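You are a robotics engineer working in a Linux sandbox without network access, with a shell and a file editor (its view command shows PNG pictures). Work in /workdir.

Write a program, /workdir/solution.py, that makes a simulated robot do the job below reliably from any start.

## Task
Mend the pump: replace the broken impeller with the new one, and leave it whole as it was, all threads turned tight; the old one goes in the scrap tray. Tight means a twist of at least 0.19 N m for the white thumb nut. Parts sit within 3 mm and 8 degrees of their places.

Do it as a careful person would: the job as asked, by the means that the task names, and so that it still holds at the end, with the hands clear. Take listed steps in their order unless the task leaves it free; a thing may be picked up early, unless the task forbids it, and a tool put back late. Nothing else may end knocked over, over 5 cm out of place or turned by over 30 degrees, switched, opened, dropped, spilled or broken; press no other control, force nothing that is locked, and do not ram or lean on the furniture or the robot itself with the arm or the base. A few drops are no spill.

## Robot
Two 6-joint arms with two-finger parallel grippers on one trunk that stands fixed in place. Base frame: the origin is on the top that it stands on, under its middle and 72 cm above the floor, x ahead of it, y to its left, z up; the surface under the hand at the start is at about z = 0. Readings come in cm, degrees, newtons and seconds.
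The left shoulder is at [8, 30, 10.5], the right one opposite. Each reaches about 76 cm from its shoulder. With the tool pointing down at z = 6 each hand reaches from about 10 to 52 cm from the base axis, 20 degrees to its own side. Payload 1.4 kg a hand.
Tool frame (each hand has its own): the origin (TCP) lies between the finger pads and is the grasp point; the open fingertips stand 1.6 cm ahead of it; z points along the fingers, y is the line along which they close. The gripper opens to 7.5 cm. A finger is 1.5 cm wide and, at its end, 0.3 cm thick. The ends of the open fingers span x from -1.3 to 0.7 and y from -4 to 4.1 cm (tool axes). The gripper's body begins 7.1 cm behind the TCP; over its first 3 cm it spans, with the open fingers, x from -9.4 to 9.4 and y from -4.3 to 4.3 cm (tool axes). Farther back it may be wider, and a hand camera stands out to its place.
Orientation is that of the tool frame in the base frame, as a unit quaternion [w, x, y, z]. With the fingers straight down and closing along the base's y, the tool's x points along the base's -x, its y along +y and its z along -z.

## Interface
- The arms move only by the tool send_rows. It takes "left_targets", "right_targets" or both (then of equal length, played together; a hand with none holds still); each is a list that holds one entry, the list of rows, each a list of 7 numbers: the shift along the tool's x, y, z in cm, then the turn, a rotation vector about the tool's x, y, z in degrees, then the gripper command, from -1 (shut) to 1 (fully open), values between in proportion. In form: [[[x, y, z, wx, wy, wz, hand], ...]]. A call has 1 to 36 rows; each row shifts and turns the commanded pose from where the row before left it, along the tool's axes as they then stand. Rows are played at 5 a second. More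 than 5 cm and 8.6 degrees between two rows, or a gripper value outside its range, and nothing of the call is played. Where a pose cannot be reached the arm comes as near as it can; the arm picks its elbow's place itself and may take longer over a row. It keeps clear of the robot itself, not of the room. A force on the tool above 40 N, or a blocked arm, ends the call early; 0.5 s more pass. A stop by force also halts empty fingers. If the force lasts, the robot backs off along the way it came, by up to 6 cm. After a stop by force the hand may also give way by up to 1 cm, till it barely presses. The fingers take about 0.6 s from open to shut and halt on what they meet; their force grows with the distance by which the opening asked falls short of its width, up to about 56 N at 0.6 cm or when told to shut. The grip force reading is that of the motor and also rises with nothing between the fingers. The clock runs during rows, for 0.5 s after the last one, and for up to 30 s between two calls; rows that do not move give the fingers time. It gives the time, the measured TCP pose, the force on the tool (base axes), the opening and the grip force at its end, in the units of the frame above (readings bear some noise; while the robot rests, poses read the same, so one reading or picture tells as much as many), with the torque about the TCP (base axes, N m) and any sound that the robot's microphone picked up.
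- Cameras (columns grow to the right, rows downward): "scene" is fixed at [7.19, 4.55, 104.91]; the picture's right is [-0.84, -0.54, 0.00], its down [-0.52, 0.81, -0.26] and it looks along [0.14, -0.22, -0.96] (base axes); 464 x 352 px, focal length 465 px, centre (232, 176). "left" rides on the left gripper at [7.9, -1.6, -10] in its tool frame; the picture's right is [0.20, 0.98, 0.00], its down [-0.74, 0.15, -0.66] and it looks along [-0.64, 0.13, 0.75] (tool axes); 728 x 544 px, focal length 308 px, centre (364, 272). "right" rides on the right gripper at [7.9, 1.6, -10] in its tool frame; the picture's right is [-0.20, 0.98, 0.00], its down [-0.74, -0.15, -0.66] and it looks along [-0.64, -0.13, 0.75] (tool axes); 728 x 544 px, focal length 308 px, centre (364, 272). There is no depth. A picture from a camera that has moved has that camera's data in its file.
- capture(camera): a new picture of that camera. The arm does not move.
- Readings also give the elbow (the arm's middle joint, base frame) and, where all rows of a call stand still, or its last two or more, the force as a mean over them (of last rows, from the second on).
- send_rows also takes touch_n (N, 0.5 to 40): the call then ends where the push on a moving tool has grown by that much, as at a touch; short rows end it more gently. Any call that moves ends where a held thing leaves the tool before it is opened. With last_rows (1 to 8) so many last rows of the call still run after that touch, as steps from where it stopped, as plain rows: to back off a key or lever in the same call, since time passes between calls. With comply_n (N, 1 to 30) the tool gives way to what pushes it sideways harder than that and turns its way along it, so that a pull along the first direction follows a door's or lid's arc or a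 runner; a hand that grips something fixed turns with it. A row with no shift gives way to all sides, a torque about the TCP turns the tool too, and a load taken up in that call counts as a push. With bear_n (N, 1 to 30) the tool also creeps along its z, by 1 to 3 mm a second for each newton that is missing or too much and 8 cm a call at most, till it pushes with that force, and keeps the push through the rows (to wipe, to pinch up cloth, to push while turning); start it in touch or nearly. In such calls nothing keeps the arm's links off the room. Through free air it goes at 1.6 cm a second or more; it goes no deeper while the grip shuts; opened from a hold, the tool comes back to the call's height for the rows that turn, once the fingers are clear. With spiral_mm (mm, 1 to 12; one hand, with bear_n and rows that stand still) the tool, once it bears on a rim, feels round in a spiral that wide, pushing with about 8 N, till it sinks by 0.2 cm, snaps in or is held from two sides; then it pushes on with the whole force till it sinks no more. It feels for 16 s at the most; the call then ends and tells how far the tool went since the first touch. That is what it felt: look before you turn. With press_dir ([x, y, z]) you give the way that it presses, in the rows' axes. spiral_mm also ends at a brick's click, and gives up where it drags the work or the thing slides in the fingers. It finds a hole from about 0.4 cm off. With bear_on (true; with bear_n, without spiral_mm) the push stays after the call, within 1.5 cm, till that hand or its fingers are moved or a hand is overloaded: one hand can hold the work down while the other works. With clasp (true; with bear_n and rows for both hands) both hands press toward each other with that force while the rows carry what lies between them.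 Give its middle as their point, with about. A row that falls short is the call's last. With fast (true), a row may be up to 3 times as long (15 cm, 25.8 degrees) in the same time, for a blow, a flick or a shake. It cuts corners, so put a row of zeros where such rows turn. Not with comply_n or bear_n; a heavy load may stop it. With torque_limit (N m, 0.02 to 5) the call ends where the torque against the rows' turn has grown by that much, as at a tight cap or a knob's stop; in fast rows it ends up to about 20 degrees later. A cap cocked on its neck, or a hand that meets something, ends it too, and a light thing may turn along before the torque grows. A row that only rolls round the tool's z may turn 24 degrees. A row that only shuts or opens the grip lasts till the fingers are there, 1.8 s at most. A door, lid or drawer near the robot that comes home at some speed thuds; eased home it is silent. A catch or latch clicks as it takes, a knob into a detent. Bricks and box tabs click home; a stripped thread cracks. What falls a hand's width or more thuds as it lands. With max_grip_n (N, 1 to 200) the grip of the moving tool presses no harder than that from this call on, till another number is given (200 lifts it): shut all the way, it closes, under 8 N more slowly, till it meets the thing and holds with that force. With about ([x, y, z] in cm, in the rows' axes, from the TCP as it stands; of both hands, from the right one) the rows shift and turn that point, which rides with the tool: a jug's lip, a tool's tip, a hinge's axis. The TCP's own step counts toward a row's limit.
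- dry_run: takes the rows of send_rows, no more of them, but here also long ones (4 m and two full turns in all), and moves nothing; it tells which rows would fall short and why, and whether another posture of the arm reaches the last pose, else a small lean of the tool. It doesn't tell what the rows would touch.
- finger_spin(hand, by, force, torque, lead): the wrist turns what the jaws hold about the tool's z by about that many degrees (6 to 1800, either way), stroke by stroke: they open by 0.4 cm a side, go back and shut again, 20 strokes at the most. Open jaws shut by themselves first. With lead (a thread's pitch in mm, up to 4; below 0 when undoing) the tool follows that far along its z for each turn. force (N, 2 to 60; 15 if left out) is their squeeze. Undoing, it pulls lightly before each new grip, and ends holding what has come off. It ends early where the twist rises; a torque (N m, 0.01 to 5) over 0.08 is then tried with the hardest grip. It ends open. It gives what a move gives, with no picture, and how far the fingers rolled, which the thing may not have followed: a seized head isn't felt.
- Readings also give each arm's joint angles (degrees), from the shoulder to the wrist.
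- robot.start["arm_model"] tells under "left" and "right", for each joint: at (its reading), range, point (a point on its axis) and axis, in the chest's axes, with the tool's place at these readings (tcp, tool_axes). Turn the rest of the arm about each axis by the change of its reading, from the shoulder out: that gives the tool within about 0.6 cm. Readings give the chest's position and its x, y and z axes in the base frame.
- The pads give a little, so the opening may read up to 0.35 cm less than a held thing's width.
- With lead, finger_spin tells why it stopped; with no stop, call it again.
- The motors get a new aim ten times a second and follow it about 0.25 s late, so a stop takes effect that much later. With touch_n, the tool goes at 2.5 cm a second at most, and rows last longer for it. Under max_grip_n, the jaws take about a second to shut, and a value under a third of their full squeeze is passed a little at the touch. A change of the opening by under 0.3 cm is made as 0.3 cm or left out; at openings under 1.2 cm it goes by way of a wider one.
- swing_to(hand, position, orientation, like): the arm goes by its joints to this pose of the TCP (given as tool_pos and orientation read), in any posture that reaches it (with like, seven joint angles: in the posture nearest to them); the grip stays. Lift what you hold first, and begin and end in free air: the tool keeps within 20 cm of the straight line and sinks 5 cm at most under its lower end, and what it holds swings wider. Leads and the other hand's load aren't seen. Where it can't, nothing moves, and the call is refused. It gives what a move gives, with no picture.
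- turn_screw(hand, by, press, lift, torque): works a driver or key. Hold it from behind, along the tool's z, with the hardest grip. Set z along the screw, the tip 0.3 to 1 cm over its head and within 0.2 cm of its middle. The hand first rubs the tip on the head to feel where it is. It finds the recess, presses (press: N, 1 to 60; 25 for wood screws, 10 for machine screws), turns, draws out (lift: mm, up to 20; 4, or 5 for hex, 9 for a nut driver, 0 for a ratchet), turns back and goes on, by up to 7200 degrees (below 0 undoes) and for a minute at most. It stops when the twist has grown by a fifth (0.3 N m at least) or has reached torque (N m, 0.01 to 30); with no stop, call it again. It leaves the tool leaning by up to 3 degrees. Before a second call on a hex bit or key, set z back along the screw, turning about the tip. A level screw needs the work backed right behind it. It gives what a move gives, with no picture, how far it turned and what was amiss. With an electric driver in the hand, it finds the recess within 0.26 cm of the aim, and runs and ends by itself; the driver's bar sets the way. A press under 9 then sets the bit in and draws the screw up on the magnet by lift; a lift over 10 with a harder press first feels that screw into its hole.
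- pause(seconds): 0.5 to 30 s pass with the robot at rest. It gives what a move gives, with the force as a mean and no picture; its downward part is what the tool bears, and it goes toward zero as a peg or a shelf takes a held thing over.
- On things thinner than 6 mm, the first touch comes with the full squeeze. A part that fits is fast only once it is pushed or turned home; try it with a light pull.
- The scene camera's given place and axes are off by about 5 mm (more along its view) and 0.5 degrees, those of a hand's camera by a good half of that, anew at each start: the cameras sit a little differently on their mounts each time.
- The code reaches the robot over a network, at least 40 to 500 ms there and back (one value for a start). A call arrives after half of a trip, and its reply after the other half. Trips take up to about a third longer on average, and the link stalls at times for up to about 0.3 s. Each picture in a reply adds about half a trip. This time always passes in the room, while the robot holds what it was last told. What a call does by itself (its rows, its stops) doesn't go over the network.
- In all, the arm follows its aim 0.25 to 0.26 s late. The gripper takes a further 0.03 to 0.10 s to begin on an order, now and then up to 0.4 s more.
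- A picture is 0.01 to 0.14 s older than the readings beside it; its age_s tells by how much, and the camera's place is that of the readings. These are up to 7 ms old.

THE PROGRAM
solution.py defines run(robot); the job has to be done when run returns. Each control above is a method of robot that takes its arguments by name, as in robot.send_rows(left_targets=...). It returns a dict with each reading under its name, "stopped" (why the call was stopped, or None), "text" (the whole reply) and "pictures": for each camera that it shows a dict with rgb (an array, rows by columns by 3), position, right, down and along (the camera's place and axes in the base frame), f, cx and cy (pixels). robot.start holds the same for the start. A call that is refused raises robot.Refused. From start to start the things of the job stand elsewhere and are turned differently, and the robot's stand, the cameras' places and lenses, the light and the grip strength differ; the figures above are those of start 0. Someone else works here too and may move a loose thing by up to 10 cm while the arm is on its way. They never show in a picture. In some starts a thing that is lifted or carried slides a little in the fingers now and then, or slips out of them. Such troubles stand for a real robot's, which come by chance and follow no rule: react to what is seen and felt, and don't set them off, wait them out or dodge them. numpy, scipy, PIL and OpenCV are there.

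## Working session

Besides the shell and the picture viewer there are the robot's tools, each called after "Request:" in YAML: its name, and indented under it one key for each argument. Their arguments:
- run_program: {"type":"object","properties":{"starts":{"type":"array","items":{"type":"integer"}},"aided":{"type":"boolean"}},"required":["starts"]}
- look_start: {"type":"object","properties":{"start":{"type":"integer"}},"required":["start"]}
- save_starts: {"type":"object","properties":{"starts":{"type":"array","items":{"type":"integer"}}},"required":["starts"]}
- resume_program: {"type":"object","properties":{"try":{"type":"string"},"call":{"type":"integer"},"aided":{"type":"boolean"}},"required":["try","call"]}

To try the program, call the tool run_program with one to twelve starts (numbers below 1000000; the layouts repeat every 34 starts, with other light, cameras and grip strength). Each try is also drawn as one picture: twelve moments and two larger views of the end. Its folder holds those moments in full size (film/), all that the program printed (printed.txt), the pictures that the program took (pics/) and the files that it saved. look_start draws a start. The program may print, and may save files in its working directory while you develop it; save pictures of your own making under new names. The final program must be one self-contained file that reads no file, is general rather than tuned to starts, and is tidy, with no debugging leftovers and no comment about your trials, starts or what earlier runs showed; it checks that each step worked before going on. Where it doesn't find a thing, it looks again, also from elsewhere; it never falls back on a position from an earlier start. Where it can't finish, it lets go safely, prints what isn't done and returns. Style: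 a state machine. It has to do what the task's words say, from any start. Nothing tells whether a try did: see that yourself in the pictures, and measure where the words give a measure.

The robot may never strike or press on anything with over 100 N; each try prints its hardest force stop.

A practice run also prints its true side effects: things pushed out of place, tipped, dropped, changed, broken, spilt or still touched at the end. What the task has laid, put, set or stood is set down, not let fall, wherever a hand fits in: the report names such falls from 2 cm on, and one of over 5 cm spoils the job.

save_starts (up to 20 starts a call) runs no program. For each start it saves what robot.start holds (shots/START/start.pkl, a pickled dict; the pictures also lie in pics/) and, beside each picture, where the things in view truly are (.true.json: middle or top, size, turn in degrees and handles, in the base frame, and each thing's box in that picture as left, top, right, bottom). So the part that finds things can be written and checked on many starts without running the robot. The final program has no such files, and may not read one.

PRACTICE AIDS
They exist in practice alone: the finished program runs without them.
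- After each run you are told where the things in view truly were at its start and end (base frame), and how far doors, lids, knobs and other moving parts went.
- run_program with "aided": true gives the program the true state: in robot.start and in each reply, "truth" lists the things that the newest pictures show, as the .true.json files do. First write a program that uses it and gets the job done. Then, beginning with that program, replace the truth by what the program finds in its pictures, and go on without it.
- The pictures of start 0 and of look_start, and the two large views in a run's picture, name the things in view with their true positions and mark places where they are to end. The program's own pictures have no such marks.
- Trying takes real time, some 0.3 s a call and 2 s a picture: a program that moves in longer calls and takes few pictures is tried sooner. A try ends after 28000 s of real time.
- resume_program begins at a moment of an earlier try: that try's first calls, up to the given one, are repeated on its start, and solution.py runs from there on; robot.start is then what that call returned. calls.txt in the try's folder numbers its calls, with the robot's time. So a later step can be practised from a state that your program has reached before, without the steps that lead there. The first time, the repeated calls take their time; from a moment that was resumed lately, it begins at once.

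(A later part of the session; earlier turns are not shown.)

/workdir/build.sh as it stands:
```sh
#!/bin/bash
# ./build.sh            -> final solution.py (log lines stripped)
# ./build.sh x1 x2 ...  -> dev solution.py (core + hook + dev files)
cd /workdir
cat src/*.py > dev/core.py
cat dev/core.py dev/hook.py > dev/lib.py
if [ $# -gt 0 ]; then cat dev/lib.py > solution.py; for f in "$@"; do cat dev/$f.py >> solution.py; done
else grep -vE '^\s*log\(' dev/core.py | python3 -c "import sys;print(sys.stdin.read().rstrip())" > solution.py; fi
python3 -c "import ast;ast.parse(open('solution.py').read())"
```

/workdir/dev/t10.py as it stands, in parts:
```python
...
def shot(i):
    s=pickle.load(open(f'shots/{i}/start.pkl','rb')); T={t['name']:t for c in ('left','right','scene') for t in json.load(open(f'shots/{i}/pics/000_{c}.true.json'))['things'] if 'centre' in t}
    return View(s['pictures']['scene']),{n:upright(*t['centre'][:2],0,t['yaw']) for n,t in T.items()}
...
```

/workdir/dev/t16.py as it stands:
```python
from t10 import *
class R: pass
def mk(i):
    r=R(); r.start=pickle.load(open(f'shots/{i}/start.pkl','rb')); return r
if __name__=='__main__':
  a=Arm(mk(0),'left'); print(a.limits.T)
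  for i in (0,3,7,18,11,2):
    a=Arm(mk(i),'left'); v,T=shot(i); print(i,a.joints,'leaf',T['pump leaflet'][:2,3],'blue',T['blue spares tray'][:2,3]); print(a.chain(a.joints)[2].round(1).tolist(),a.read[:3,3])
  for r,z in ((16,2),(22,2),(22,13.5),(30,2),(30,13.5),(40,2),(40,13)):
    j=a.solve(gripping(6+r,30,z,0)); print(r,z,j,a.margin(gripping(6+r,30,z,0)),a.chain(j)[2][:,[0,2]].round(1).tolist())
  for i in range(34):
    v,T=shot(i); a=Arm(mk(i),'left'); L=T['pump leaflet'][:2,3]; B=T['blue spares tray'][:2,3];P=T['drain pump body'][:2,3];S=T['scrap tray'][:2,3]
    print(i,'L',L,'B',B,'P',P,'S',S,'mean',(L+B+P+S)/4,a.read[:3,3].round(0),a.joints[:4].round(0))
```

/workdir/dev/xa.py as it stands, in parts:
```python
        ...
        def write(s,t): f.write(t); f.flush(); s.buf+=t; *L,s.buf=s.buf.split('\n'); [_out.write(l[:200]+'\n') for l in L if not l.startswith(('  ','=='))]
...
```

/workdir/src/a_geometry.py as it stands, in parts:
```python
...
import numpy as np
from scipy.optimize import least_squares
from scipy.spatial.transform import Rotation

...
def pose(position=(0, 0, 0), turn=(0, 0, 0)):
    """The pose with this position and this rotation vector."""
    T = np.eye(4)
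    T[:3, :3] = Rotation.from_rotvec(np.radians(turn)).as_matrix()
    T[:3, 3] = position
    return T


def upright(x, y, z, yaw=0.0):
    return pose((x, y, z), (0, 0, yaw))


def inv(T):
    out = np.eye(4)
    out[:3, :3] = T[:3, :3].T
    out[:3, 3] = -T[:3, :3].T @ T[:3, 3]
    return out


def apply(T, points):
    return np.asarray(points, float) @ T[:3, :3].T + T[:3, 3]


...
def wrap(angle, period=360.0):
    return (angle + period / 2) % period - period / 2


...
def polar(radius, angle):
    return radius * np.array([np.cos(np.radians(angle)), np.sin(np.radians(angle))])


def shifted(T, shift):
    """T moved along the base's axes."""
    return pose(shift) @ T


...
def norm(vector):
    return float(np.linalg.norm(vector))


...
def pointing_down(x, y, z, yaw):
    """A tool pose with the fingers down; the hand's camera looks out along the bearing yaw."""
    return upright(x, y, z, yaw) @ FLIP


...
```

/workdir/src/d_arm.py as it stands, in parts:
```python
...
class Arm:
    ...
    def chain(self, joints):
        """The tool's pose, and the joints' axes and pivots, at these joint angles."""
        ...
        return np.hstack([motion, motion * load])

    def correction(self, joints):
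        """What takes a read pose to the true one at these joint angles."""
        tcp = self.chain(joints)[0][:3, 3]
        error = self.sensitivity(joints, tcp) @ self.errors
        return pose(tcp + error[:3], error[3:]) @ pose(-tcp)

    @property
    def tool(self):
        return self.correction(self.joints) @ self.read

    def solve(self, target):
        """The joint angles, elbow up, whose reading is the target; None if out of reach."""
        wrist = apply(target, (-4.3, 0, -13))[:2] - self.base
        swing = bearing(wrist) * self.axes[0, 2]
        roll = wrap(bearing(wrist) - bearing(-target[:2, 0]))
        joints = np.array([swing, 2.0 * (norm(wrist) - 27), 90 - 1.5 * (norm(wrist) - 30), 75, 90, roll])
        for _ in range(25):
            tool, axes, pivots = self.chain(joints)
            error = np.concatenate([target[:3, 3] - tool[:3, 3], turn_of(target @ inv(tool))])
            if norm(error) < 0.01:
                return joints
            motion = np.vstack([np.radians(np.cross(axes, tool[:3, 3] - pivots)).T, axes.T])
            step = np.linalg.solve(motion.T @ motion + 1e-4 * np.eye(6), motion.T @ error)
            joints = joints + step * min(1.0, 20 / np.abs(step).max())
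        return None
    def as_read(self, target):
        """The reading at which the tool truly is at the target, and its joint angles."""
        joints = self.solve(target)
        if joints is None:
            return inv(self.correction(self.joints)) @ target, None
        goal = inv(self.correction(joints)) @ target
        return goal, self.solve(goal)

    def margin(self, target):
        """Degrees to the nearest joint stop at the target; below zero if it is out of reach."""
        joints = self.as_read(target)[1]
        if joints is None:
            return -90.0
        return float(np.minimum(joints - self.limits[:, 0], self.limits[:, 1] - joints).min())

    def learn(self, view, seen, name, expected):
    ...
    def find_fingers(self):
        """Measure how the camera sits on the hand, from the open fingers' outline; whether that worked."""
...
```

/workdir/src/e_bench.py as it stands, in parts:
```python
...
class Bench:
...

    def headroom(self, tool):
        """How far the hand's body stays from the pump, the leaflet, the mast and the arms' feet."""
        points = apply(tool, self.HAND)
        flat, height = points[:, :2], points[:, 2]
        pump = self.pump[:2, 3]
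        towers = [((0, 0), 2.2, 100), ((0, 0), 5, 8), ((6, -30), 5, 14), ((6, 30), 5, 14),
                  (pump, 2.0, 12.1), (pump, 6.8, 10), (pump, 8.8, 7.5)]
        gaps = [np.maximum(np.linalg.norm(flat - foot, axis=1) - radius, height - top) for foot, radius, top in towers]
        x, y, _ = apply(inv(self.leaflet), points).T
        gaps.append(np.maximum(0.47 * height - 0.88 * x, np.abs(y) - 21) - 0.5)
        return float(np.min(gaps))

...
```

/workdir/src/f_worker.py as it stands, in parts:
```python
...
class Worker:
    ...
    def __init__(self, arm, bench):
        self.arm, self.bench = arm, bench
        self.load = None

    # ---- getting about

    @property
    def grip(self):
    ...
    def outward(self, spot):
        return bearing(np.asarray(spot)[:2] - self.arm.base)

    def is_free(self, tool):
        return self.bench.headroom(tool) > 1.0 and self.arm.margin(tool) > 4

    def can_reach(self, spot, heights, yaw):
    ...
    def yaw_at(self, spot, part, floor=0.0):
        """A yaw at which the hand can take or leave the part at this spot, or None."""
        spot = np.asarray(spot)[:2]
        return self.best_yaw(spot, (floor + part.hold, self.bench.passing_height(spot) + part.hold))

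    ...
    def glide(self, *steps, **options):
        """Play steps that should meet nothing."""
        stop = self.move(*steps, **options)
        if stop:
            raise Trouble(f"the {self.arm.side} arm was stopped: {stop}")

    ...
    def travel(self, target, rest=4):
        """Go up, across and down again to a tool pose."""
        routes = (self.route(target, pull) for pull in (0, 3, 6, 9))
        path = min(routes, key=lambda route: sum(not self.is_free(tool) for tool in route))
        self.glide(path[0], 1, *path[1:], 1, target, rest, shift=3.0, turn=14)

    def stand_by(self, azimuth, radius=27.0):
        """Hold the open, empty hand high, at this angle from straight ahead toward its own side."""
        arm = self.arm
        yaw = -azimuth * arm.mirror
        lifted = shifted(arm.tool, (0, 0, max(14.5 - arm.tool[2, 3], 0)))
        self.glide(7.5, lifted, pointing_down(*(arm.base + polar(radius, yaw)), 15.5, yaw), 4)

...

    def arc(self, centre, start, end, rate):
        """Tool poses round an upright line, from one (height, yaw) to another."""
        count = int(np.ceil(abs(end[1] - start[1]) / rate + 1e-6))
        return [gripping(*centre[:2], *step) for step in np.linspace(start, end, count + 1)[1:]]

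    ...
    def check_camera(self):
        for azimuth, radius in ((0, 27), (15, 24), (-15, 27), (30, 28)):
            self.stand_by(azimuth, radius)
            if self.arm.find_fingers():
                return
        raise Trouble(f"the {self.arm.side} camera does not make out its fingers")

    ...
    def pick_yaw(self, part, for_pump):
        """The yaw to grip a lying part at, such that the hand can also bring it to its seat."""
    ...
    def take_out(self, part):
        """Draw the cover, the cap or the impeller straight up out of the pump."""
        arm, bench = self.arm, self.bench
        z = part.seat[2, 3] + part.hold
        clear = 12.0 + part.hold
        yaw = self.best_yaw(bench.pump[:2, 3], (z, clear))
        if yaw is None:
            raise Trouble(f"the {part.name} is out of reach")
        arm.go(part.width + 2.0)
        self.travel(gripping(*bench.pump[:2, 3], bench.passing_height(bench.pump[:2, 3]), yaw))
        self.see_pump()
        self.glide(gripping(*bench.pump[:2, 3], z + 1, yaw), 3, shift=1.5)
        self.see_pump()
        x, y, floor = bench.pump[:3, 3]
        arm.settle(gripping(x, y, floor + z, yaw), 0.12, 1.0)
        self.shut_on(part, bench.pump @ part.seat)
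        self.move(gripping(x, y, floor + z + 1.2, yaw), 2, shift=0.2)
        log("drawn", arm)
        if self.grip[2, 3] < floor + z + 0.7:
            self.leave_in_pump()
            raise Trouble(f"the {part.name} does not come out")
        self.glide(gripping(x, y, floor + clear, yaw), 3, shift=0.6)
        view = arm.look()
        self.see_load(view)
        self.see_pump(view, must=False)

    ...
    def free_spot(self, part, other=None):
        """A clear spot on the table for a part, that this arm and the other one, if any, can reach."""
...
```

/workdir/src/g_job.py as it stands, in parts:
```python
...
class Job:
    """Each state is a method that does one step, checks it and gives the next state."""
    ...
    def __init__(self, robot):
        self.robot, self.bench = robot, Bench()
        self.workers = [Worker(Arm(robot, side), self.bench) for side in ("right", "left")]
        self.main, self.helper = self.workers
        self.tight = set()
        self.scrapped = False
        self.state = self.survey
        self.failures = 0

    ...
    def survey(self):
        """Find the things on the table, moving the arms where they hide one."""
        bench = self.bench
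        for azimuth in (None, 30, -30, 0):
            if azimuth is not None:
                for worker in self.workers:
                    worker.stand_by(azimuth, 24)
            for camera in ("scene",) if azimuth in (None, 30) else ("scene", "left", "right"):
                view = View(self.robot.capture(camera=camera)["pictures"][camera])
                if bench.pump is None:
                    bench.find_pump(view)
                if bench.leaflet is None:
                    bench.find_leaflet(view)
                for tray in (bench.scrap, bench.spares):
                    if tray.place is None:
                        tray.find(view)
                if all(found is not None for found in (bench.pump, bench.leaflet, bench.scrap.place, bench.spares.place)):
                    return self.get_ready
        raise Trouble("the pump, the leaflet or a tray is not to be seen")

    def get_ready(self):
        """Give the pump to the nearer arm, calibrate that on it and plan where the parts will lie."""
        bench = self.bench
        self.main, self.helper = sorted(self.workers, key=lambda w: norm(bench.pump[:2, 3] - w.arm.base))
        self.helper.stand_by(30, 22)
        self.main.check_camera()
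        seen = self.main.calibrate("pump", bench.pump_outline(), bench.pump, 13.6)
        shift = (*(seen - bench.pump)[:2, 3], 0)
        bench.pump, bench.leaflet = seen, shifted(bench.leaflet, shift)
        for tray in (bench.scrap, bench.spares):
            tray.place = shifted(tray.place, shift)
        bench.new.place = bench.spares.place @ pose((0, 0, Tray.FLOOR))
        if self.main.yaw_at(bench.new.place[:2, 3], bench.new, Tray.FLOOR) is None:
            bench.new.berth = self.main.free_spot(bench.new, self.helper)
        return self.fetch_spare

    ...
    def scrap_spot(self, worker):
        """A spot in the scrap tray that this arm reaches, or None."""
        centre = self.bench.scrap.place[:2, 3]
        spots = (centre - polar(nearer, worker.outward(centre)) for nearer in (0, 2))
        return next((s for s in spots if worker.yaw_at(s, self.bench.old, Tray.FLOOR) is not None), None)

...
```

```bash
cd /workdir; python3 - <<'E'
import re
def sub(f,a,b,n=1):
    s=open(f).read(); assert s.count(a)>=1,(f,a); open(f,'w').write(s.replace(a,b) if n==0 else s.replace(a,b,n))
sub('src/d_arm.py','''    def margin(self, target):
        """Degrees to the nearest joint stop at the target; below zero if it is out of reach."""
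        joints = self.as_read(target)[1]
        if joints is None:
            return -90.0
        return float(np.minimum(joints - self.limits[:, 0], self.limits[:, 1] - joints).min())
''','''    def margin(self, joints):
        """Degrees to the nearest joint stop."""
        return float(np.minimum(joints - self.limits[:, 0], self.limits[:, 1] - joints).min())

    def links(self, joints):
        """Points along the middle of the arm, from the shoulder to the wrist."""
        pivots = self.chain(joints)[2]
        return np.vstack([np.linspace(pivots[1], pivots[2], 5), np.linspace(pivots[2], pivots[3], 9), pivots[4:]])
''')
sub('src/e_bench.py','''    def headroom(self, tool):''','''    @property
    def shelf(self):
        """The near corner of the shelf that overhangs the table to the left of the job's things."""
        marks = ((self.leaflet, (-22.6, 36.5)), (self.spares.place, (0.7, 9.5)), (self.scrap.place, (1.5, 63.5)))
        corners = [place[:2, 3] + step for place, step in marks if place is not None]
        return np.array([*np.mean(corners, 0), 33.0]) if corners else None

    def clear_of_shelf(self, links):
        return np.linalg.norm(np.maximum(self.shelf - links, 0), axis=1).min() > 5.5

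    def headroom(self, tool):''')
sub('src/f_worker.py','''        self.load = None

    # ---- getting about''','''        self.load = None
        self.other = None  # the other arm, which waits at its resting pose while this one works
        self.waiting = np.zeros((0, 3))  # the room that this arm takes up at its own

    # ---- getting about''')
sub('src/f_worker.py','''        return self.bench.headroom(tool) > 1.0 and self.arm.margin(tool) > 4
''','''        arm, bench = self.arm, self.bench
        joints = arm.as_read(tool)[1] if bench.headroom(tool) > 1.0 else None
        if joints is None or arm.margin(joints) < 4 or not bench.clear_of_shelf(arm.links(joints)):
            return False
        return cdist(apply(tool, bench.HAND), self.other.waiting).min(initial=99) > 5
''')
s=open('src/f_worker.py').read()
a=s.index('    def stand_by('); b=s.index('    def arc(')
s=s[:a]+'''    def high_pose(self, inward=0, radius=20.0):
        """A pose with the hand high, turned in by this angle from the farthest that the arm may swing out."""
        arm, bench = self.arm, self.bench
        for azimuth in range(30, -60, -5):
            ray = [(*(arm.base + polar(r, -azimuth * arm.mirror)), 37) for r in range(0, 40, 2)]
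            if bench.shelf is None or bench.clear_of_shelf(np.array(ray)):
                break
        yaw = -max(azimuth - inward, -60) * arm.mirror
        return pointing_down(*(arm.base + polar(radius, yaw)), 15.5, yaw)

    def stand_by(self, tool):
        """Take the open, empty hand to a high pose. A hand that points ahead first swings out from under the shelf."""
        here = self.arm.tool
        if here[2, 2] > -0.8:
            foot = pose((*self.arm.base, 0))
            swing = self.outward(tool[:3, 3]) - self.outward(here[:3, 3])
            path = [foot @ upright(0, 0, 0, angle) @ inv(foot) @ here for angle in np.linspace(0, swing, 9)[1:]]
        else:
            path = [shifted(here, (0, 0, max(14.5 - here[2, 3], 0)))]
        self.glide(7.5, *path, 2, tool, 4)

    def park(self):
        """Go to the resting pose, out of the other arm's way."""
        arm, rest = self.arm, self.high_pose()
        if arm.sightings:
            self.travel(rest, 2)
        else:
            self.stand_by(rest)
        self.waiting = np.vstack([arm.links(arm.joints), apply(arm.tool, self.bench.HAND), [arm.tool[:3, 3]]])

'''+s[b:]
s=s.replace('''        for azimuth, radius in ((0, 27), (15, 24), (-15, 27), (30, 28)):
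            self.stand_by(azimuth, radius)
            if self.arm.find_fingers():
                return
''','''        for inward, radius in ((0, 24), (15, 27), (30, 24), (45, 27)):
            self.stand_by(self.high_pose(inward, radius))
            if self.arm.find_fingers():
                return
''')
open('src/f_worker.py','w').write(s)
sub('src/a_geometry.py','from scipy.optimize import least_squares\n','from scipy.spatial.distance import cdist\n')
sub('src/g_job.py','''        self.main, self.helper = self.workers
        self.tight''','''        self.main, self.helper = self.workers
        self.main.other, self.helper.other = self.helper, self.main
        self.tight''')
sub('src/g_job.py','''        for azimuth in (None, 30, -30, 0):
            if azimuth is not None:
                for worker in self.workers:
                    worker.stand_by(azimuth, 24)
            for camera in ("scene",) if azimuth in (None, 30) else ("scene", "left", "right"):
''','''        for inward in (None, 0, 30, 60):
            for worker in self.workers:
                if inward is not None and (worker.arm.side == "right" or bench.shelf is not None):
                    worker.stand_by(worker.high_pose(inward))
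            for camera in ("scene",) if inward is None else ("scene", "left", "right"):
''')
sub('src/g_job.py','''        self.helper.stand_by(30, 22)
''','''        for worker in self.workers:
            worker.park()
''')
E
grep -n least_squares src/*.py dev/pfit.py; ./build.sh one xa
cat > dev/t17.py <<'E'
from t16 import *
import time
for i in range(34):
    r=mk(i); v,T=shot(i); J=Job(r); b=J.bench
    b.pump=T['drain pump body']; b.leaflet=T['pump leaflet']@upright(0,0,0,90)@upright(-9.65,0,0); b.spares.place=T['blue spares tray']; b.scrap.place=T['scrap tray']
    b.new.place=b.spares.place@pose((0,0,.4))
    for w in J.workers:
        rest=w.high_pose(); a=w.arm; j=a.solve(rest); w.waiting=np.vstack([a.links(j),apply(rest,b.HAND),[rest[:3,3]]])
    J.main,J.helper=sorted(J.workers,key=lambda w:norm(b.pump[:2,3]-w.arm.base)); m,h=J.main,J.helper
    t=time.time(); o=f"{i} {m.arm.side} shelf{b.shelf[:2].round(0)} az{J.workers[1].outward(J.workers[1].high_pose()[:3,3]):.0f}"
    try:
        if m.yaw_at(b.new.place[:2,3],b.new,.4) is None:
            b.new.berth=m.free_spot(b.new,h); o+=f" relay{b.new.berth} hy{wrap(h.pick_yaw(b.new,False)-h.outward(b.new.place[:3,3])):.0f}"; b.new.place=upright(*b.new.berth,0)
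        if J.scrap_spot(m) is None: b.old.berth=m.free_spot(b.old,h); o+=f" oldrelay{b.old.berth} {J.scrap_spot(h)}"
        for p in (b.cover,*b.nuts,b.cap): p.berth=m.free_spot(p); o+=f" {p.berth}"
        o+=' swings '+str([int(round(m.swing(n)[2]-m.swing(n)[0])) for n in b.nuts])
    except Trouble as e: o+=' TROUBLE '+str(e)
    print(o,f'{time.time()-t:.1f}s')
E
python3 dev/t17.py
```

```text
0 right shelf[25. 24.] az-35 relay[13.5 -2.5] hy0 [ 37.5 -25. ] [25.5 -2.5] [33. -7.] [ 39. -13.] [ 36. -37.] swings [200, 200, 200] 1.0s
1 right shelf[26. 33.] az-10 relay[16.5  8. ] hy-30 [ 36.  -17.5] [33.  -5.5] [30.  2.] [25.5  9.5] [ 36.  -29.5] swings [200, 150, 200] 0.9s
2 left shelf[25. 43.] az10 oldrelay[30.   0.5] [ 25.  -21.9] [31.5 14. ] [ 13.5 -13. ] [28.5 -8.5] [36. 26.] [39.   3.5] swings [180, 160, 120] 1.3s
3 right shelf[25. 33.] az-10 relay[13.5 -1. ] hy-30 [ 39.  -26.5] [ 39.  -14.5] [ 12. -10.] [40.5 -4. ] [25.5  8. ] swings [200, 200, 200] 0.9s
4 right shelf[26. 22.] az-40 relay[16.5 -1. ] hy0 [ 36. -25.] [33.  -2.5] [ 40.5 -13. ] [39.  -5.5] [12.   6.5] swings [200, 200, 200] 1.0s
5 right shelf[26. 33.] az-10 relay[31.5 -1. ] hy0 [ 36. -13.] [16.5  9.5] [ 37.5 -25. ] [31.5  8. ] [ 25.5 -17.5] swings [200, 140, 200] 0.9s
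6 right shelf[26. 32.] az-10 relay[33.  2.] hy0 [ 36. -16.] [15.   9.5] [39. -4.] [28.5  9.5] [ 36. -28.] swings [200, 150, 200] 1.1s
7 right shelf[25. 23.] az-35 relay[22.5 -1. ] hy0 [ 40.5 -29.5] [16.5 -7. ] [13.5  0.5] [36.   0.5] [ 40.5 -41.5] swings [200, 200, 200] 1.0s
8 left shelf[26. 53.] az25 [40.5 12.5] [24.  5.] [36. 29.] [16.5  6.5] [31.5  3.5] swings [180, 180, 180] 1.4s
9 right shelf[26. 32.] az-15 relay[36.   0.5] hy0 [ 33.  -14.5] [12. 11.] [ 37.5 -26.5] [31.5  9.5] [42.  -5.5] swings [200, 200, 160] 1.3s
10 right shelf[25. 32.] az-10 relay[12.   0.5] hy-30 [36.   6.5] [ 34.5 -19. ] [19.5  5. ] [ 36.  -26.5] [40.5 -5.5] swings [200, 200, 200] 1.0s
11 right shelf[24. 22.] az-40 relay[13.5 -1. ] hy0 [ 36.  -29.5] [ 37.5 -17.5] [ 39. -10.] [34.5 -1. ] [42.  -2.5] swings [200, 200, 200] 1.0s
12 right shelf[25. 22.] az-40 relay[22.5 -2.5] hy0 [ 42. -43.] [ 37.5 -31. ] [ 18. -10.] [ 27. -28.] [ 42. -25.] swings [200, 180, 200] 0.9s
13 right shelf[25. 23.] az-35 relay[13.5  0.5] hy0 [ 42.  -41.5] [ 36. -25.] [ 28.5 -26.5] [12.  -8.5] [40.5 -4. ] swings [200, 200, 200] 0.9s
14 right shelf[25. 33.] az-10 relay[15.  5.] hy0 [ 40.5 -19. ] [39.  -5.5] [22.5  9.5] [37.5  2. ] [ 36. -31.] swings [200, 200, 200] 1.0s
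15 right shelf[26. 22.] az-40 relay[19.5 -1. ] hy0 [ 39. -34.] [ 42. -22.] [15.  -8.5] [28.5 -1. ] [ 43.5 -14.5] swings [200, 200, 200] 1.1s
16 right shelf[25. 23.] az-40 relay[21. -1.] hy0 [ 39. -43.] [ 37.5 -25. ] [16.5 -8.5] [12.   0.5] [ 31.5 -29.5] swings [200, 170, 200] 0.9s
17 left shelf[27. 53.] az25 [16.5  8. ] [37.5 33.5] [28.5  5. ] [43.5 30.5] [36.  2.] swings [180, 180, 180] 1.2s
18 right shelf[25. 28.] az-25 relay[18.   0.5] hy0 [ 39. -25.] [ 18. -10.] [ 25.5 -19. ] [12.  -5.5] [12.   6.5] swings [160, 200, 200] 0.9s
19 right shelf[25. 24.] az-35 relay[18. -1.] hy0 [ 37.5 -28. ] [27. -4.] [33. -7.] [ 39. -16.] [12. -7.] swings [200, 200, 200] 1.0s
20 right shelf[24. 28.] az-25 relay[12.   6.5] hy0 [ 34.5 -19. ] [33.   0.5] [37.5 -7. ] [ 36. -31.] [40.5  0.5] swings [200, 200, 200] 1.0s
21 right shelf[25. 23.] az-40 relay[13.5  0.5] hy0 [ 36. -22.] [33.  -2.5] [37.5 -8.5] [ 37.5 -34. ] [34.5  5. ] swings [200, 200, 200] 0.9s
22 right shelf[25. 38.] az0 relay[31.5  2. ] hy0 [ 40.5 -29.5] [ 31.5 -11.5] [12. 11.] [36.  -5.5] [ 37.5 -16. ] swings [200, 140, 200] 0.9s
23 right shelf[26. 29.] az-20 relay[12.  2.] hy0 [34.5  2. ] [ 34.5 -17.5] [ 39.  -11.5] [ 37.5 -25. ] [ 42. -19.] swings [200, 200, 200] 1.0s
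24 right shelf[26. 33.] az-10 relay[18. -1.] hy0 [ 42.  -32.5] [ 16.5 -10. ] [ 42.  -20.5] [31.5  5. ] [24.   6.5] swings [200, 200, 200] 0.9s
25 right shelf[25. 23.] az-35 relay[15.   0.5] hy0 [ 36. -31.] [ 40.5 -17.5] [13.5 -8.5] [ 42. -10.] [34.5  2. ] swings [200, 200, 200] 0.9s
26 left shelf[21. 47.] az15 [33. 20.] [19.5  0.5] [27.  5.] [12.  -2.5] [33.  8.] swings [180, 180, 180] 1.3s
27 right shelf[26. 32.] az-10 relay[13.5  0.5] hy0 [ 39.  -20.5] [19.5  6.5] [30.   6.5] [40.5 -2.5] [ 36.  -32.5] swings [200, 200, 200] 1.0s
28 right shelf[27. 34.] az-10 relay[12.  2.] hy0 [ 39.  -17.5] [18.  8.] [42.  -5.5] [ 37.5 -29.5] [27. 11.] swings [200, 200, 200] 1.4s
29 right shelf[26. 33.] az-10 relay[34.5  0.5] hy-30 [ 37.5 -17.5] [12.  8.] [19.5  9.5] [40.5 -5.5] [30.   9.5] swings [200, 200, 200] 0.9s
30 left shelf[25. 53.] az25 [15.   6.5] [37.5 30.5] [27.   3.5] [37.5 38. ] [34.5  2. ] swings [180, 180, 180] 1.2s
31 right shelf[26. 33.] az-10 relay[12. -1.] hy0 [ 39.  -20.5] [40.5 -8.5] [ 12. -10.] [13.5  8. ] [21.   9.5] swings [200, 200, 200] 0.9s
32 right shelf[26. 23.] az-35 relay[12.  5.] hy0 [ 34.5 -20.5] [33.  -5.5] [39.  -8.5] [34.5  2. ] [ 36.  -32.5] swings [200, 200, 180] 1.0s
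33 right shelf[24. 24.] az-40 relay[27.  -2.5] hy0 [ 18.  -11.5] [ 37.5 -31. ] [36. -1.] [ 39.  -38.5] [18.   0.5] swings [180, 200, 200] 0.9s
```

Request:
run_program:
  starts: [2,3,7,18,8,26,0,5]
  aided: true

```text
start 2: the program ran to its end; ended at 563 s after 224 calls; force stops 0; side effects: none; picture: runs/017_start2/film.png
truly, at the start (base frame, cm): drain pump body middle [14.9, 2.3, 5.2], turned -85.0 degrees; new impeller middle [23.6, 34.0, 1.9], turned -91.0 degrees; grey pump cover middle [16.0, 2.4, 10.0], turned -85.0 degrees; orange shaft cap middle [14.9, 2.3, 10.3], turned -85.0 degrees; white thumb nut middle [20.3, 2.7, 9.2], turned -85.0 degrees; white thumb nut middle [11.8, 6.7, 9.2], turned -85.0 degrees; white thumb nut middle [12.6, -2.6, 9.2], turned -85.0 degrees; scrap tray top [25.0, -21.9, 0.4], turned -102.0 degrees; scrap tray middle [25.0, -21.9, 1.3], turned -102.0 degrees; blue spares tray middle [23.6, 34.0, 0.6], turned -91.0 degrees; pump leaflet middle [57.6, 4.4, 13.3], turned -99.0 degrees
truly, at the end (base frame, cm): drain pump body middle [14.9, 2.2, 5.2], turned -85.0 degrees; new impeller middle [15.0, 2.3, 8.0], turned -144.0 degrees; grey pump cover middle [31.9, 15.1, 2.1], turned -46.0 degrees; orange shaft cap middle [38.7, 3.7, 0.8], turned -53.0 degrees; white thumb nut middle [13.1, -12.6, 0.8], turned -115.0 degrees; white thumb nut middle [28.2, -8.2, 0.8], turned -114.0 degrees; white thumb nut middle [37.4, 24.9, 0.8], turned 44.0 degrees; broken impeller middle [24.8, -22.5, 1.9], turned -118.0 degrees; scrap tray top [25.0, -21.9, 0.4], turned -102.0 degrees; pump leaflet middle [57.6, 4.4, 13.3], turned -99.0 degrees; scrap tray middle [25.0, -21.9, 1.3], turned -102.0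 degrees; blue spares tray middle [23.6, 34.0, 0.6], turned -91.0 degrees
fit_cap: the cap has gone from under the hand
Not done: fit_cap

start 3: the program ran to its end; ended at 63 s after 24 calls; force stops 0; side effects: none; picture: runs/017_start3/film.png
truly, at the start (base frame, cm): drain pump body middle [26.7, -6.6, 5.2], turned -101.0 degrees; new impeller middle [23.9, 23.7, 1.9], turned -91.0 degrees; grey pump cover middle [27.8, -6.8, 10.0], turned -101.0 degrees; orange shaft cap middle [26.7, -6.6, 10.3], turned -101.0 degrees; white thumb nut middle [32.0, -7.6, 9.2], turned -101.0 degrees; white thumb nut middle [24.9, -1.5, 9.2], turned -101.0 degrees; white thumb nut middle [23.2, -10.7, 9.2], turned -101.0 degrees; scrap tray top [22.9, -29.5, 0.4], turned -77.0 degrees; blue spares tray middle [23.9, 23.7, 0.6], turned -91.0 degrees; scrap tray middle [22.9, -29.5, 1.3], turned -77.0 degrees; pump leaflet middle [58.4, -3.6, 13.3], turned -92.0 degrees
truly, at the end (base frame, cm): drain pump body middle [26.7, -6.6, 5.2], turned -101.0 degrees; new impeller middle [23.9, 23.7, 1.9], turned -91.0 degrees; grey pump cover middle [27.8, -6.8, 10.0], turned -101.0 degrees; orange shaft cap middle [26.7, -6.6, 10.3], turned -101.0 degrees; white thumb nut middle [32.0, -7.6, 9.2], turned -101.0 degrees; white thumb nut middle [24.9, -1.5, 9.2], turned -101.0 degrees; white thumb nut middle [23.2, -10.7, 9.2], turned -101.0 degrees; scrap tray top [22.9, -29.5, 0.4], turned -77.0 degrees; blue spares tray middle [23.9, 23.7, 0.6], turned -91.0 degrees; scrap tray middle [22.9, -29.5, 1.3], turned -77.0 degrees
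fetch_spare: the left arm was stopped: left hand out of reach, approached as far as the arm can
Not done: fetch_spare

start 7: the program ran to its end; ended at 1033 s after 373 calls; force stops 0; side effects: wj thumb1 is still touched; picture: runs/017_start7/film.png
truly, at the start (base frame, cm): drain pump body middle [29.8, -14.3, 5.2], turned -126.0 degrees; new impeller middle [23.8, 13.0, 1.9], turned -92.0 degrees; grey pump cover middle [30.7, -14.9, 10.0], turned -126.0 degrees; orange shaft cap middle [29.8, -14.3, 10.3], turned -126.0 degrees; white thumb nut middle [34.2, -17.5, 9.2], turned -126.0 degrees; white thumb nut middle [30.4, -8.9, 9.2], turned -126.0 degrees; white thumb nut middle [24.9, -16.4, 9.2], turned -126.0 degrees; blue spares tray middle [23.8, 13.0, 0.6], turned -92.0 degrees; scrap tray middle [25.5, -38.6, 1.3], turned -74.0 degrees; pump leaflet middle [56.5, -11.7, 13.3], turned -78.0 degrees
truly, at the end (base frame, cm): drain pump body middle [29.9, -14.2, 5.2], turned -126.0 degrees; new impeller middle [29.8, -14.3, 8.0], turned -126.0 degrees; grey pump cover middle [30.8, -14.9, 10.0], turned -126.0 degrees; orange shaft cap middle [29.9, -14.2, 10.3], turned -128.0 degrees; white thumb nut middle [34.2, -17.4, 9.2], turned -120.0 degrees; white thumb nut middle [30.5, -9.1, 10.9], turned -103.0 degrees; white thumb nut middle [36.7, 0.6, 0.8], turned 119.0 degrees; broken impeller middle [25.4, -38.0, 1.9], turned 179.0 degrees; scrap tray top [25.5, -38.6, 0.4], turned -74.0 degrees; blue spares tray middle [23.8, 13.0, 0.6], turned -92.0 degrees; pump leaflet middle [56.5, -11.7, 13.3], turned -78.0 degrees; scrap tray middle [25.5, -38.6, 1.3], turned -74.0 degrees
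screw_on_nut: thumb nut 2 does not take its thread
Not done: screw_on_nut

start 18: the program ran to its end; ended at 892 s after 314 calls; force stops 0; side effects: wj cover is still touched; picture: runs/017_start18/film.png
truly, at the start (base frame, cm): drain pump body middle [32.5, -6.5, 5.2], turned -49.0 degrees; new impeller middle [24.6, 17.9, 1.9], turned -90.0 degrees; grey pump cover middle [33.4, -5.8, 10.0], turned -49.0 degrees; orange shaft cap middle [32.5, -6.5, 10.3], turned -49.0 degrees; white thumb nut middle [36.6, -2.9, 9.2], turned -49.0 degrees; white thumb nut middle [27.4, -4.7, 9.2], turned -49.0 degrees; white thumb nut middle [33.5, -11.8, 9.2], turned -49.0 degrees; scrap tray top [23.5, -34.9, 0.4], turned -74.0 degrees; blue spares tray middle [24.6, 17.9, 0.6], turned -90.0 degrees; scrap tray middle [23.5, -34.9, 1.3], turned -74.0 degrees; pump leaflet middle [57.5, -8.0, 13.3], turned -88.0 degrees
truly, at the end (base frame, cm): drain pump body middle [27.8, -2.9, 5.2], turned -46.0 degrees; new impeller middle [27.8, -2.8, 8.0], turned -148.0 degrees; grey pump cover middle [32.5, -5.1, 10.4], turned -44.0 degrees; orange shaft cap middle [27.8, -2.9, 10.3], turned -48.0 degrees; white thumb nut middle [25.9, -18.8, 0.8], turned -99.0 degrees; white thumb nut middle [18.2, -10.2, 0.8], turned -121.0 degrees; white thumb nut middle [12.1, -6.0, 0.8], turned -90.0 degrees; broken impeller middle [23.5, -33.8, 1.9], turned -65.0 degrees; blue spares tray middle [24.6, 17.9, 0.6], turned -90.0 degrees; pump leaflet middle [57.5, -8.0, 13.3], turned -88.0 degrees; scrap tray middle [23.5, -34.9, 1.3], turned -74.0 degrees
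fit_cover: the cover does not go on
Not done: fit_cover

start 8: the program ran to its end; ended at 1035 s after 408 calls; force stops 0; side effects: none; picture: runs/017_start8/film.png
truly, at the start (base frame, cm): drain pump body middle [24.1, 19.6, 5.2], turned -26.0 degrees; new impeller middle [25.7, 44.4, 1.9], turned -100.0 degrees; grey pump cover middle [24.6, 20.6, 10.0], turned -26.0 degrees; white thumb nut middle [26.5, 24.4, 9.2], turned -26.0 degrees; white thumb nut middle [18.7, 19.2, 9.2], turned -26.0 degrees; white thumb nut middle [27.2, 15.1, 9.2], turned -26.0 degrees; scrap tray top [23.9, -9.6, 0.4], turned -118.0 degrees; pump leaflet middle [59.7, 16.6, 13.3], turned -86.0 degrees; blue spares tray middle [25.7, 44.4, 0.6], turned -100.0 degrees; scrap tray middle [23.9, -9.6, 1.3], turned -118.0 degrees
truly, at the end (base frame, cm): drain pump body middle [24.2, 19.6, 5.2], turned -26.0 degrees; grey pump cover middle [24.7, 20.5, 10.0], turned -26.0 degrees; orange shaft cap middle [24.2, 19.6, 10.3], turned -28.0 degrees; white thumb nut middle [26.6, 24.5, 9.2], turned -31.0 degrees; white thumb nut middle [18.8, 19.3, 9.2], turned 130.0 degrees; white thumb nut middle [27.2, 15.1, 9.2], turned -19.0 degrees; broken impeller middle [23.8, -8.7, 1.9], turned -61.0 degrees; scrap tray top [23.9, -9.6, 0.4], turned -118.0 degrees; blue spares tray middle [25.7, 44.4, 0.6], turned -100.0 degrees; scrap tray middle [23.9, -9.6, 1.3], turned -118.0 degrees; pump leaflet middle [59.7, 16.6, 13.3], turned -86.0 degrees
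The pump is mended.

start 26: the program ran to its end; ended at 362 s after 110 calls; force stops 0; side effects: none; picture: runs/017_start26/film.png
truly, at the start (base frame, cm): drain pump body middle [15.5, 14.2, 5.2], turned -154.0 degrees; new impeller middle [20.1, 37.7, 1.9], turned -89.0 degrees; grey pump cover middle [16.0, 13.3, 10.0], turned -154.0 degrees; orange shaft cap middle [15.5, 14.2, 10.3], turned -154.0 degrees; white thumb nut middle [17.9, 9.4, 9.2], turned -154.0 degrees; white thumb nut middle [18.5, 18.7, 9.2], turned -154.0 degrees; white thumb nut middle [10.2, 14.6, 9.2], turned -154.0 degrees; scrap tray top [18.9, -16.9, 0.4], turned -89.0 degrees; pump leaflet middle [52.7, 10.4, 13.3], turned -89.0 degrees; blue spares tray middle [20.1, 37.7, 0.6], turned -89.0 degrees; scrap tray middle [18.9, -16.9, 1.3], turned -89.0 degrees
truly, at the end (base frame, cm): drain pump body middle [15.7, 14.5, 5.2], turned -153.0 degrees; new impeller middle [20.1, 37.7, 1.9], turned -89.0 degrees; grey pump cover middle [16.2, 13.4, 10.0], turned -152.0 degrees; white thumb nut middle [18.8, 0.5, 0.8], turned -136.0 degrees; white thumb nut middle [26.7, 5.0, 0.8], turned 58.0 degrees; white thumb nut middle [5.1, -4.2, 0.8], turned 29.0 degrees; scrap tray middle [18.9, -16.9, 1.3], turned -89.0 degrees; blue spares tray middle [20.1, 37.7, 0.6], turned -89.0 degrees; pump leaflet middle [52.7, 10.4, 13.3], turned -89.0 degrees
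take_off_nut: <sol.Part object at 0x7f504e4796d0>
Not done: take_off_nut

start 0: the program ran to its end; ended at 20 s after 6 calls; force stops 0; side effects: none; picture: runs/017_start0/film.png
truly, at the start (base frame, cm): drain pump body middle [21.7, -16.0, 5.2], turned -35.0 degrees; new impeller middle [24.2, 13.2, 1.9], turned -74.0 degrees; grey pump cover middle [22.3, -15.1, 10.0], turned -35.0 degrees; orange shaft cap middle [21.7, -16.0, 10.3], turned -35.0 degrees; white thumb nut middle [24.8, -11.6, 9.2], turned -35.0 degrees; white thumb nut middle [16.3, -15.5, 9.2], turned -35.0 degrees; white thumb nut middle [23.9, -20.9, 9.2], turned -35.0 degrees; scrap tray middle [22.7, -38.0, 1.3], turned -75.0 degrees; pump leaflet middle [58.2, -14.3, 13.3], turned -92.0 degrees; blue spares tray middle [24.2, 13.2, 0.6], turned -74.0 degrees
truly, at the end (base frame, cm): drain pump body middle [21.7, -16.0, 5.2], turned -35.0 degrees; new impeller middle [24.2, 13.2, 1.9], turned -74.0 degrees; grey pump cover middle [22.3, -15.1, 10.0], turned -35.0 degrees; orange shaft cap middle [21.7, -16.0, 10.3], turned -35.0 degrees; white thumb nut middle [24.8, -11.6, 9.2], turned -35.0 degrees; white thumb nut middle [16.3, -15.5, 9.2], turned -35.0 degrees; white thumb nut middle [23.9, -20.9, 9.2], turned -35.0 degrees; scrap tray top [22.7, -38.0, 0.4], turned -75.0 degrees; scrap tray middle [22.7, -38.0, 1.3], turned -75.0 degrees; blue spares tray middle [24.2, 13.2, 0.6], turned -74.0 degrees; pump leaflet middle [58.2, -14.3, 13.3], turned -92.0 degrees
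get_ready: the left arm was stopped: stopped in row 7 (left hand): the arm was blocked (forearm on something outside); the commanded pose is now the measured one
Not done: get_ready

start 5: the program ran to its end; ended at 357 s after 107 calls; force stops 0; side effects: none; picture: runs/017_start5/film.png
truly, at the start (base frame, cm): drain pump body middle [17.7, -4.7, 5.2], turned -85.0 degrees; new impeller middle [25.6, 22.2, 1.9], turned -113.0 degrees; grey pump cover middle [18.8, -4.6, 10.0], turned -85.0 degrees; orange shaft cap middle [17.7, -4.7, 10.3], turned -85.0 degrees; white thumb nut middle [23.1, -4.2, 9.2], turned -85.0 degrees; white thumb nut middle [14.6, -0.3, 9.2], turned -85.0 degrees; white thumb nut middle [15.5, -9.6, 9.2], turned -85.0 degrees; scrap tray top [24.4, -29.5, 0.4], turned -96.0 degrees; blue spares tray middle [25.6, 22.2, 0.6], turned -113.0 degrees; scrap tray middle [24.4, -29.5, 1.3], turned -96.0 degrees; pump leaflet middle [56.8, -3.5, 13.3], turned -97.0 degrees
truly, at the end (base frame, cm): drain pump body middle [17.7, -4.7, 5.2], turned -85.0 degrees; new impeller middle [32.4, -1.3, 1.5], turned -141.0 degrees; grey pump cover middle [18.8, -4.6, 10.0], turned -85.0 degrees; orange shaft cap middle [17.7, -4.7, 10.3], turned -85.0 degrees; white thumb nut middle [14.8, 10.0, 0.8], turned 167.0 degrees; white thumb nut middle [38.0, -24.6, 0.8], turned 168.0 degrees; white thumb nut middle [15.5, -9.6, 9.2], turned -85.0 degrees; blue spares tray middle [25.6, 22.2, 0.6], turned -113.0 degrees; scrap tray middle [24.4, -29.5, 1.3], turned -96.0 degrees; pump leaflet middle [56.8, -3.5, 13.3], turned -97.0 degrees
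take_off_nut: the pump is not where it was
Not done: take_off_nut
```

```bash
cd /workdir; for s in 0 3; do echo "=== $s"; cut -c1-260 runs/017_start$s/log.txt | tail -22; done; echo; tail -8 runs/017_start2/log.txt | cut -c1-260; echo; tail -12 runs/017_start5/log.txt | cut -c1-260;  echo; tail -12 runs/017_start26/log.txt | cut -c1-260
```

```text
=== 0
== survey #0 t=0.0
  #1 scene pump (0.68, '(22.77 -15.17 0.05 | -0.2 -0.3 -35.2)')
  #1 scene leaflet (0.65, '(49.89 -12.39 0.06 | -0.1 0.3 -1.3)')
  #1 scrap tray (np.float32(0.5), 0.51, '(23.74 -37.09 0.01 | -0.0 -0.0 14.9)')
  #1 spares tray (np.float32(0.8), 1.0, '(25.06 14.15 0.06 | 0.0 -0.0 15.8)')
  #4 scrap tray (np.float32(0.93), 0.73, '(23.83 -36.92 -0.07 | 0.0 0.0 17.3)')
== get_ready #4 t=9.3
get_ready: the left arm was stopped: stopped in row 7 (left hand): the arm was blocked (forearm on something outside); the commanded pose is now the measured one
Not done: get_ready
=== 3
== survey #0 t=0.0
  #1 scene pump (0.77, '(26.81 -6.05 -0.13 | 0.0 -0.2 -100.2)')
  #1 scene leaflet (0.89, '(48.83 -1.83 0.17 | -0.2 0.2 -1.8)')
  #1 scrap tray (np.float32(0.91), 0.84, '(22.73 -28.78 0.00 | 0.1 -0.0 14.2)')
  #1 spares tray (np.float32(0.83), 0.89, '(23.86 24.37 -0.05 | 0.0 0.1 -0.9)')
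== get_ready #1 t=0.0
  #5 fingers (0.94, array([-0.26, -0.02, -0.13]))
  #7 see first 0.85 n=350 (27.08 -5.36 0.32 | 1.8 -1.7 -99.1) | body[26.7,-6.6,5.2]y-101t0 cover[27.8,-6.8,10.0]y-101t0 cap[26.7,-6.6,10.3]y-101t0
  #9 see first 0.82 n=354 (25.93 -6.53 -0.04 | -0.1 0.3 -99.6) | body[26.7,-6.6,5.2]y-101t0 cover[27.8,-6.8,10.0]y-101t0 cap[26.7,-6.6,10.3]y-101t0
  #11 see first 0.88 n=328 (26.11 -6.42 0.00 | 0.5 0.2 -100.3) | body[26.7,-6.6,5.2]y-101t0 cover[27.8,-6.8,10.0]y-101t0 cap[26.7,-6.6,10.3]y-101t0
== fetch_spare #11 t=32.5
  #14 fingers (0.96, array([-0.27,  0.13,  0.37]))
  #16 see first 0.81 n=128 (25.48 22.56 -1.11 | -1.7 -3.9 -3.1) | new[23.9,23.7,1.9]y-91t0 tray[23.9,23.7,0.6]y-91t0
  #18 see first 0.96 n=123 (23.51 22.60 0.12 | -0.3 -0.6 -2.6) | new[23.9,23.7,1.9]y-91t0 tray[23.9,23.7,0.6]y-91t0
  #20 see first 0.80 n=130 (23.23 23.72 0.47 | -1.1 -0.3 -2.3) | new[23.9,23.7,1.9]y-91t0 tray[23.9,23.7,0.6]y-91t0
  #23 see new impeller 0.35 n=150 (24.88 22.68 0.75 | 0.7 -0.2 -28.4) | new[23.9,23.7,1.9]y-91t0 tray[23.9,23.7,0.6]y-91t0
fetch_spare: the left arm was stopped: left hand out of reach, approached as far as the arm can
Not done: fetch_spare

  #219 see seated 0.78 n=151 (15.68 2.05 6.54 | 0.3 -0.1 -84.5) | body[14.9,2.2,5.2]y-85t0 new[15.0,2.3,8.0]y-144t0
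  #219 proud [-0.02  0.05 -0.06  0.08  0.32  0.63]
== fit_cap #219 t=554.3
  #222 see cap 0.63 n=54 (39.03 3.54 0.12 | -0.3 -0.1 -53.1) | cap[38.7,3.7,0.8]y-53t0
  #222    hues [array([ 0.76, -1.17], dtype=float32), array([ 0.29, -0.41], dtype=float32)]
  #224 see cap 0.57 n=54 (39.03 3.56 0.12 | -0.2 0.0 -53.1) | cap[38.7,3.7,0.8]y-53t0
fit_cap: the cap has gone from under the hand
Not done: fit_cap

  #94 t=321.1 pull (16.38 -1.04 9.51 | -0.1 -0.9 170.5) lag=[-0.32 -0.15  0.38] F=[-1.3 -3.4 -8.3] Tz=-0.07 gap=2.34   | nut[14.6,-0.3,9.8]y-179t0
  #96 t=328.3 stroke (16.43 -1.00 9.53 | 0.1 -0.9 169.9) lag=[-0.34 -0.17  0.06] F=[ 0.4 -0.3  3.4] Tz=-0.04 gap=2.34   | nut[14.6,-0.3,9.9]y-31t2
  #97 t=329.9 pull (16.31 -1.00 9.87 | 0.2 -0.9 170.7) lag=[-0.22 -0.19  0.11] F=[-2.3 -1.8 -1.7] Tz=-0.01 gap=2.34   | nut[14.5,-0.3,10.2]y-30t1
  #98 t=331.6 pull (16.34 -0.99 10.28 | 0.2 -0.9 170.6) lag=[-0.26 -0.2   0.15] F=[-1.8 -2.2 -2.6] Tz=-0.03 gap=2.34   | nut[14.5,-0.3,10.6]y-30t1
  #101 see load 0.62 n=40 (38.65 -25.15 1.50 | -0.2 0.9 7.7) | nut[37.9,-24.7,2.7]y168t2
  #102 t=345.4 touch (38.78 -25.19 -0.11 | -0.2 -0.1 7.7) lag=[0. 0. 0.] F=[-0.3  0.2  2.3] Tz=0.0 gap=2.34 stopped in row 17 (right hand): the force on the tool changed by as mu  | nut[38.0,-24.7,0.8]y168t2
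  #104 see thumb nut 2 0.78 n=60 (38.87 -25.17 -0.41 | -0.1 0.2 7.7) | nut[38.0,-24.6,0.8]y168t0
  #104    hues [array([ 0.09, -0.15], dtype=float32), array([ 0.35, -0.53], dtype=float32)]
== take_off_nut #104 t=348.1
  #107 see pump 0.41 n=273 (19.05 -5.98 0.19 | -0.5 0.1 -85.2) | body[17.7,-4.7,5.2]y-85t0 cover[18.8,-4.6,10.0]y-85t0 cap[17.7,-4.7,10.3]y-85t0
take_off_nut: the pump is not where it was
Not done: take_off_nut

  #98 t=329.7 stroke (10.87 14.91 9.37 | -0.5 0.7 6.3) lag=[ 0.13 -0.1   0.12] F=[-0.5  2.4  1.1] Tz=-0.05 gap=2.32   | nut[10.3,14.7,9.7]y142t0
  #99 t=335.9 stroke (10.85 14.90 9.38 | -0.5 0.7 6.4) lag=[ 0.14 -0.09  0.15] F=[0.1 2.5 0.3] Tz=-0.04 gap=2.35   | nut[10.3,14.7,9.8]y-61t0
  #100 t=337.4 pull (10.86 14.89 9.43 | -0.4 0.7 7.1) lag=[ 0.1  -0.08  0.39] F=[  1.    2.3 -13.3] Tz=-0.04 gap=2.35   | nut[10.3,14.7,9.8]y-60t0
  #102 see pump 0.68 n=214 (16.43 14.55 0.22 | -0.1 -0.2 -153.1) | body[15.7,14.5,5.2]y-153t0 cover[16.2,13.4,10.0]y-152t0 cap[15.7,14.5,10.3]y-153t0
  #103 t=344.5 stroke (10.86 14.88 9.48 | -0.8 0.7 5.9) lag=[ 0.14 -0.05  0.12] F=[ 0.9 -0.7  1.4] Tz=-0.08 gap=2.4   | nut[10.3,14.7,9.8]y97t0
  #104 t=345.9 pull (10.91 14.88 9.54 | -0.6 0.9 7.1) lag=[ 0.07 -0.04  0.38] F=[ -1.    2.  -11.8] Tz=-0.03 gap=2.4   | nut[10.3,14.7,9.8]y98t0
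  #106 t=352.8 stroke (10.86 14.83 9.51 | -0.8 1.0 6.6) lag=[0.14 0.01 0.13] F=[-0.9  0.8  0.1] Tz=-0.03 gap=2.35   | nut[10.3,14.7,9.9]y-105t0
  #107 t=354.2 pull (10.88 14.80 9.72 | -0.9 0.7 7.1) lag=[0.09 0.04 0.24] F=[ 0.7  0.7 -1.9] Tz=-0.02 gap=2.35   | nut[10.3,14.6,10.1]y-104t0
  #108 t=355.6 pull (10.90 14.76 10.27 | -1.2 0.7 7.2) lag=[0.08 0.07 0.15] F=[ 1.   1.8 -1.9] Tz=-0.07 gap=2.35   | nut[10.3,14.6,10.7]y-104t1
  #110 t=362.2 dropped (11.99 -2.39 3.02 | -0.4 0.0 -159.7) lag=[0. 0. 0.] F=[-0.5  0.4  2.1] Tz=0.01 gap=0.0 stopped in row 16 (left hand): the held thing left the tool; the comma  | 
take_off_nut: <sol.Part object at 0x7f504e4796d0>
Not done: take_off_nut
```

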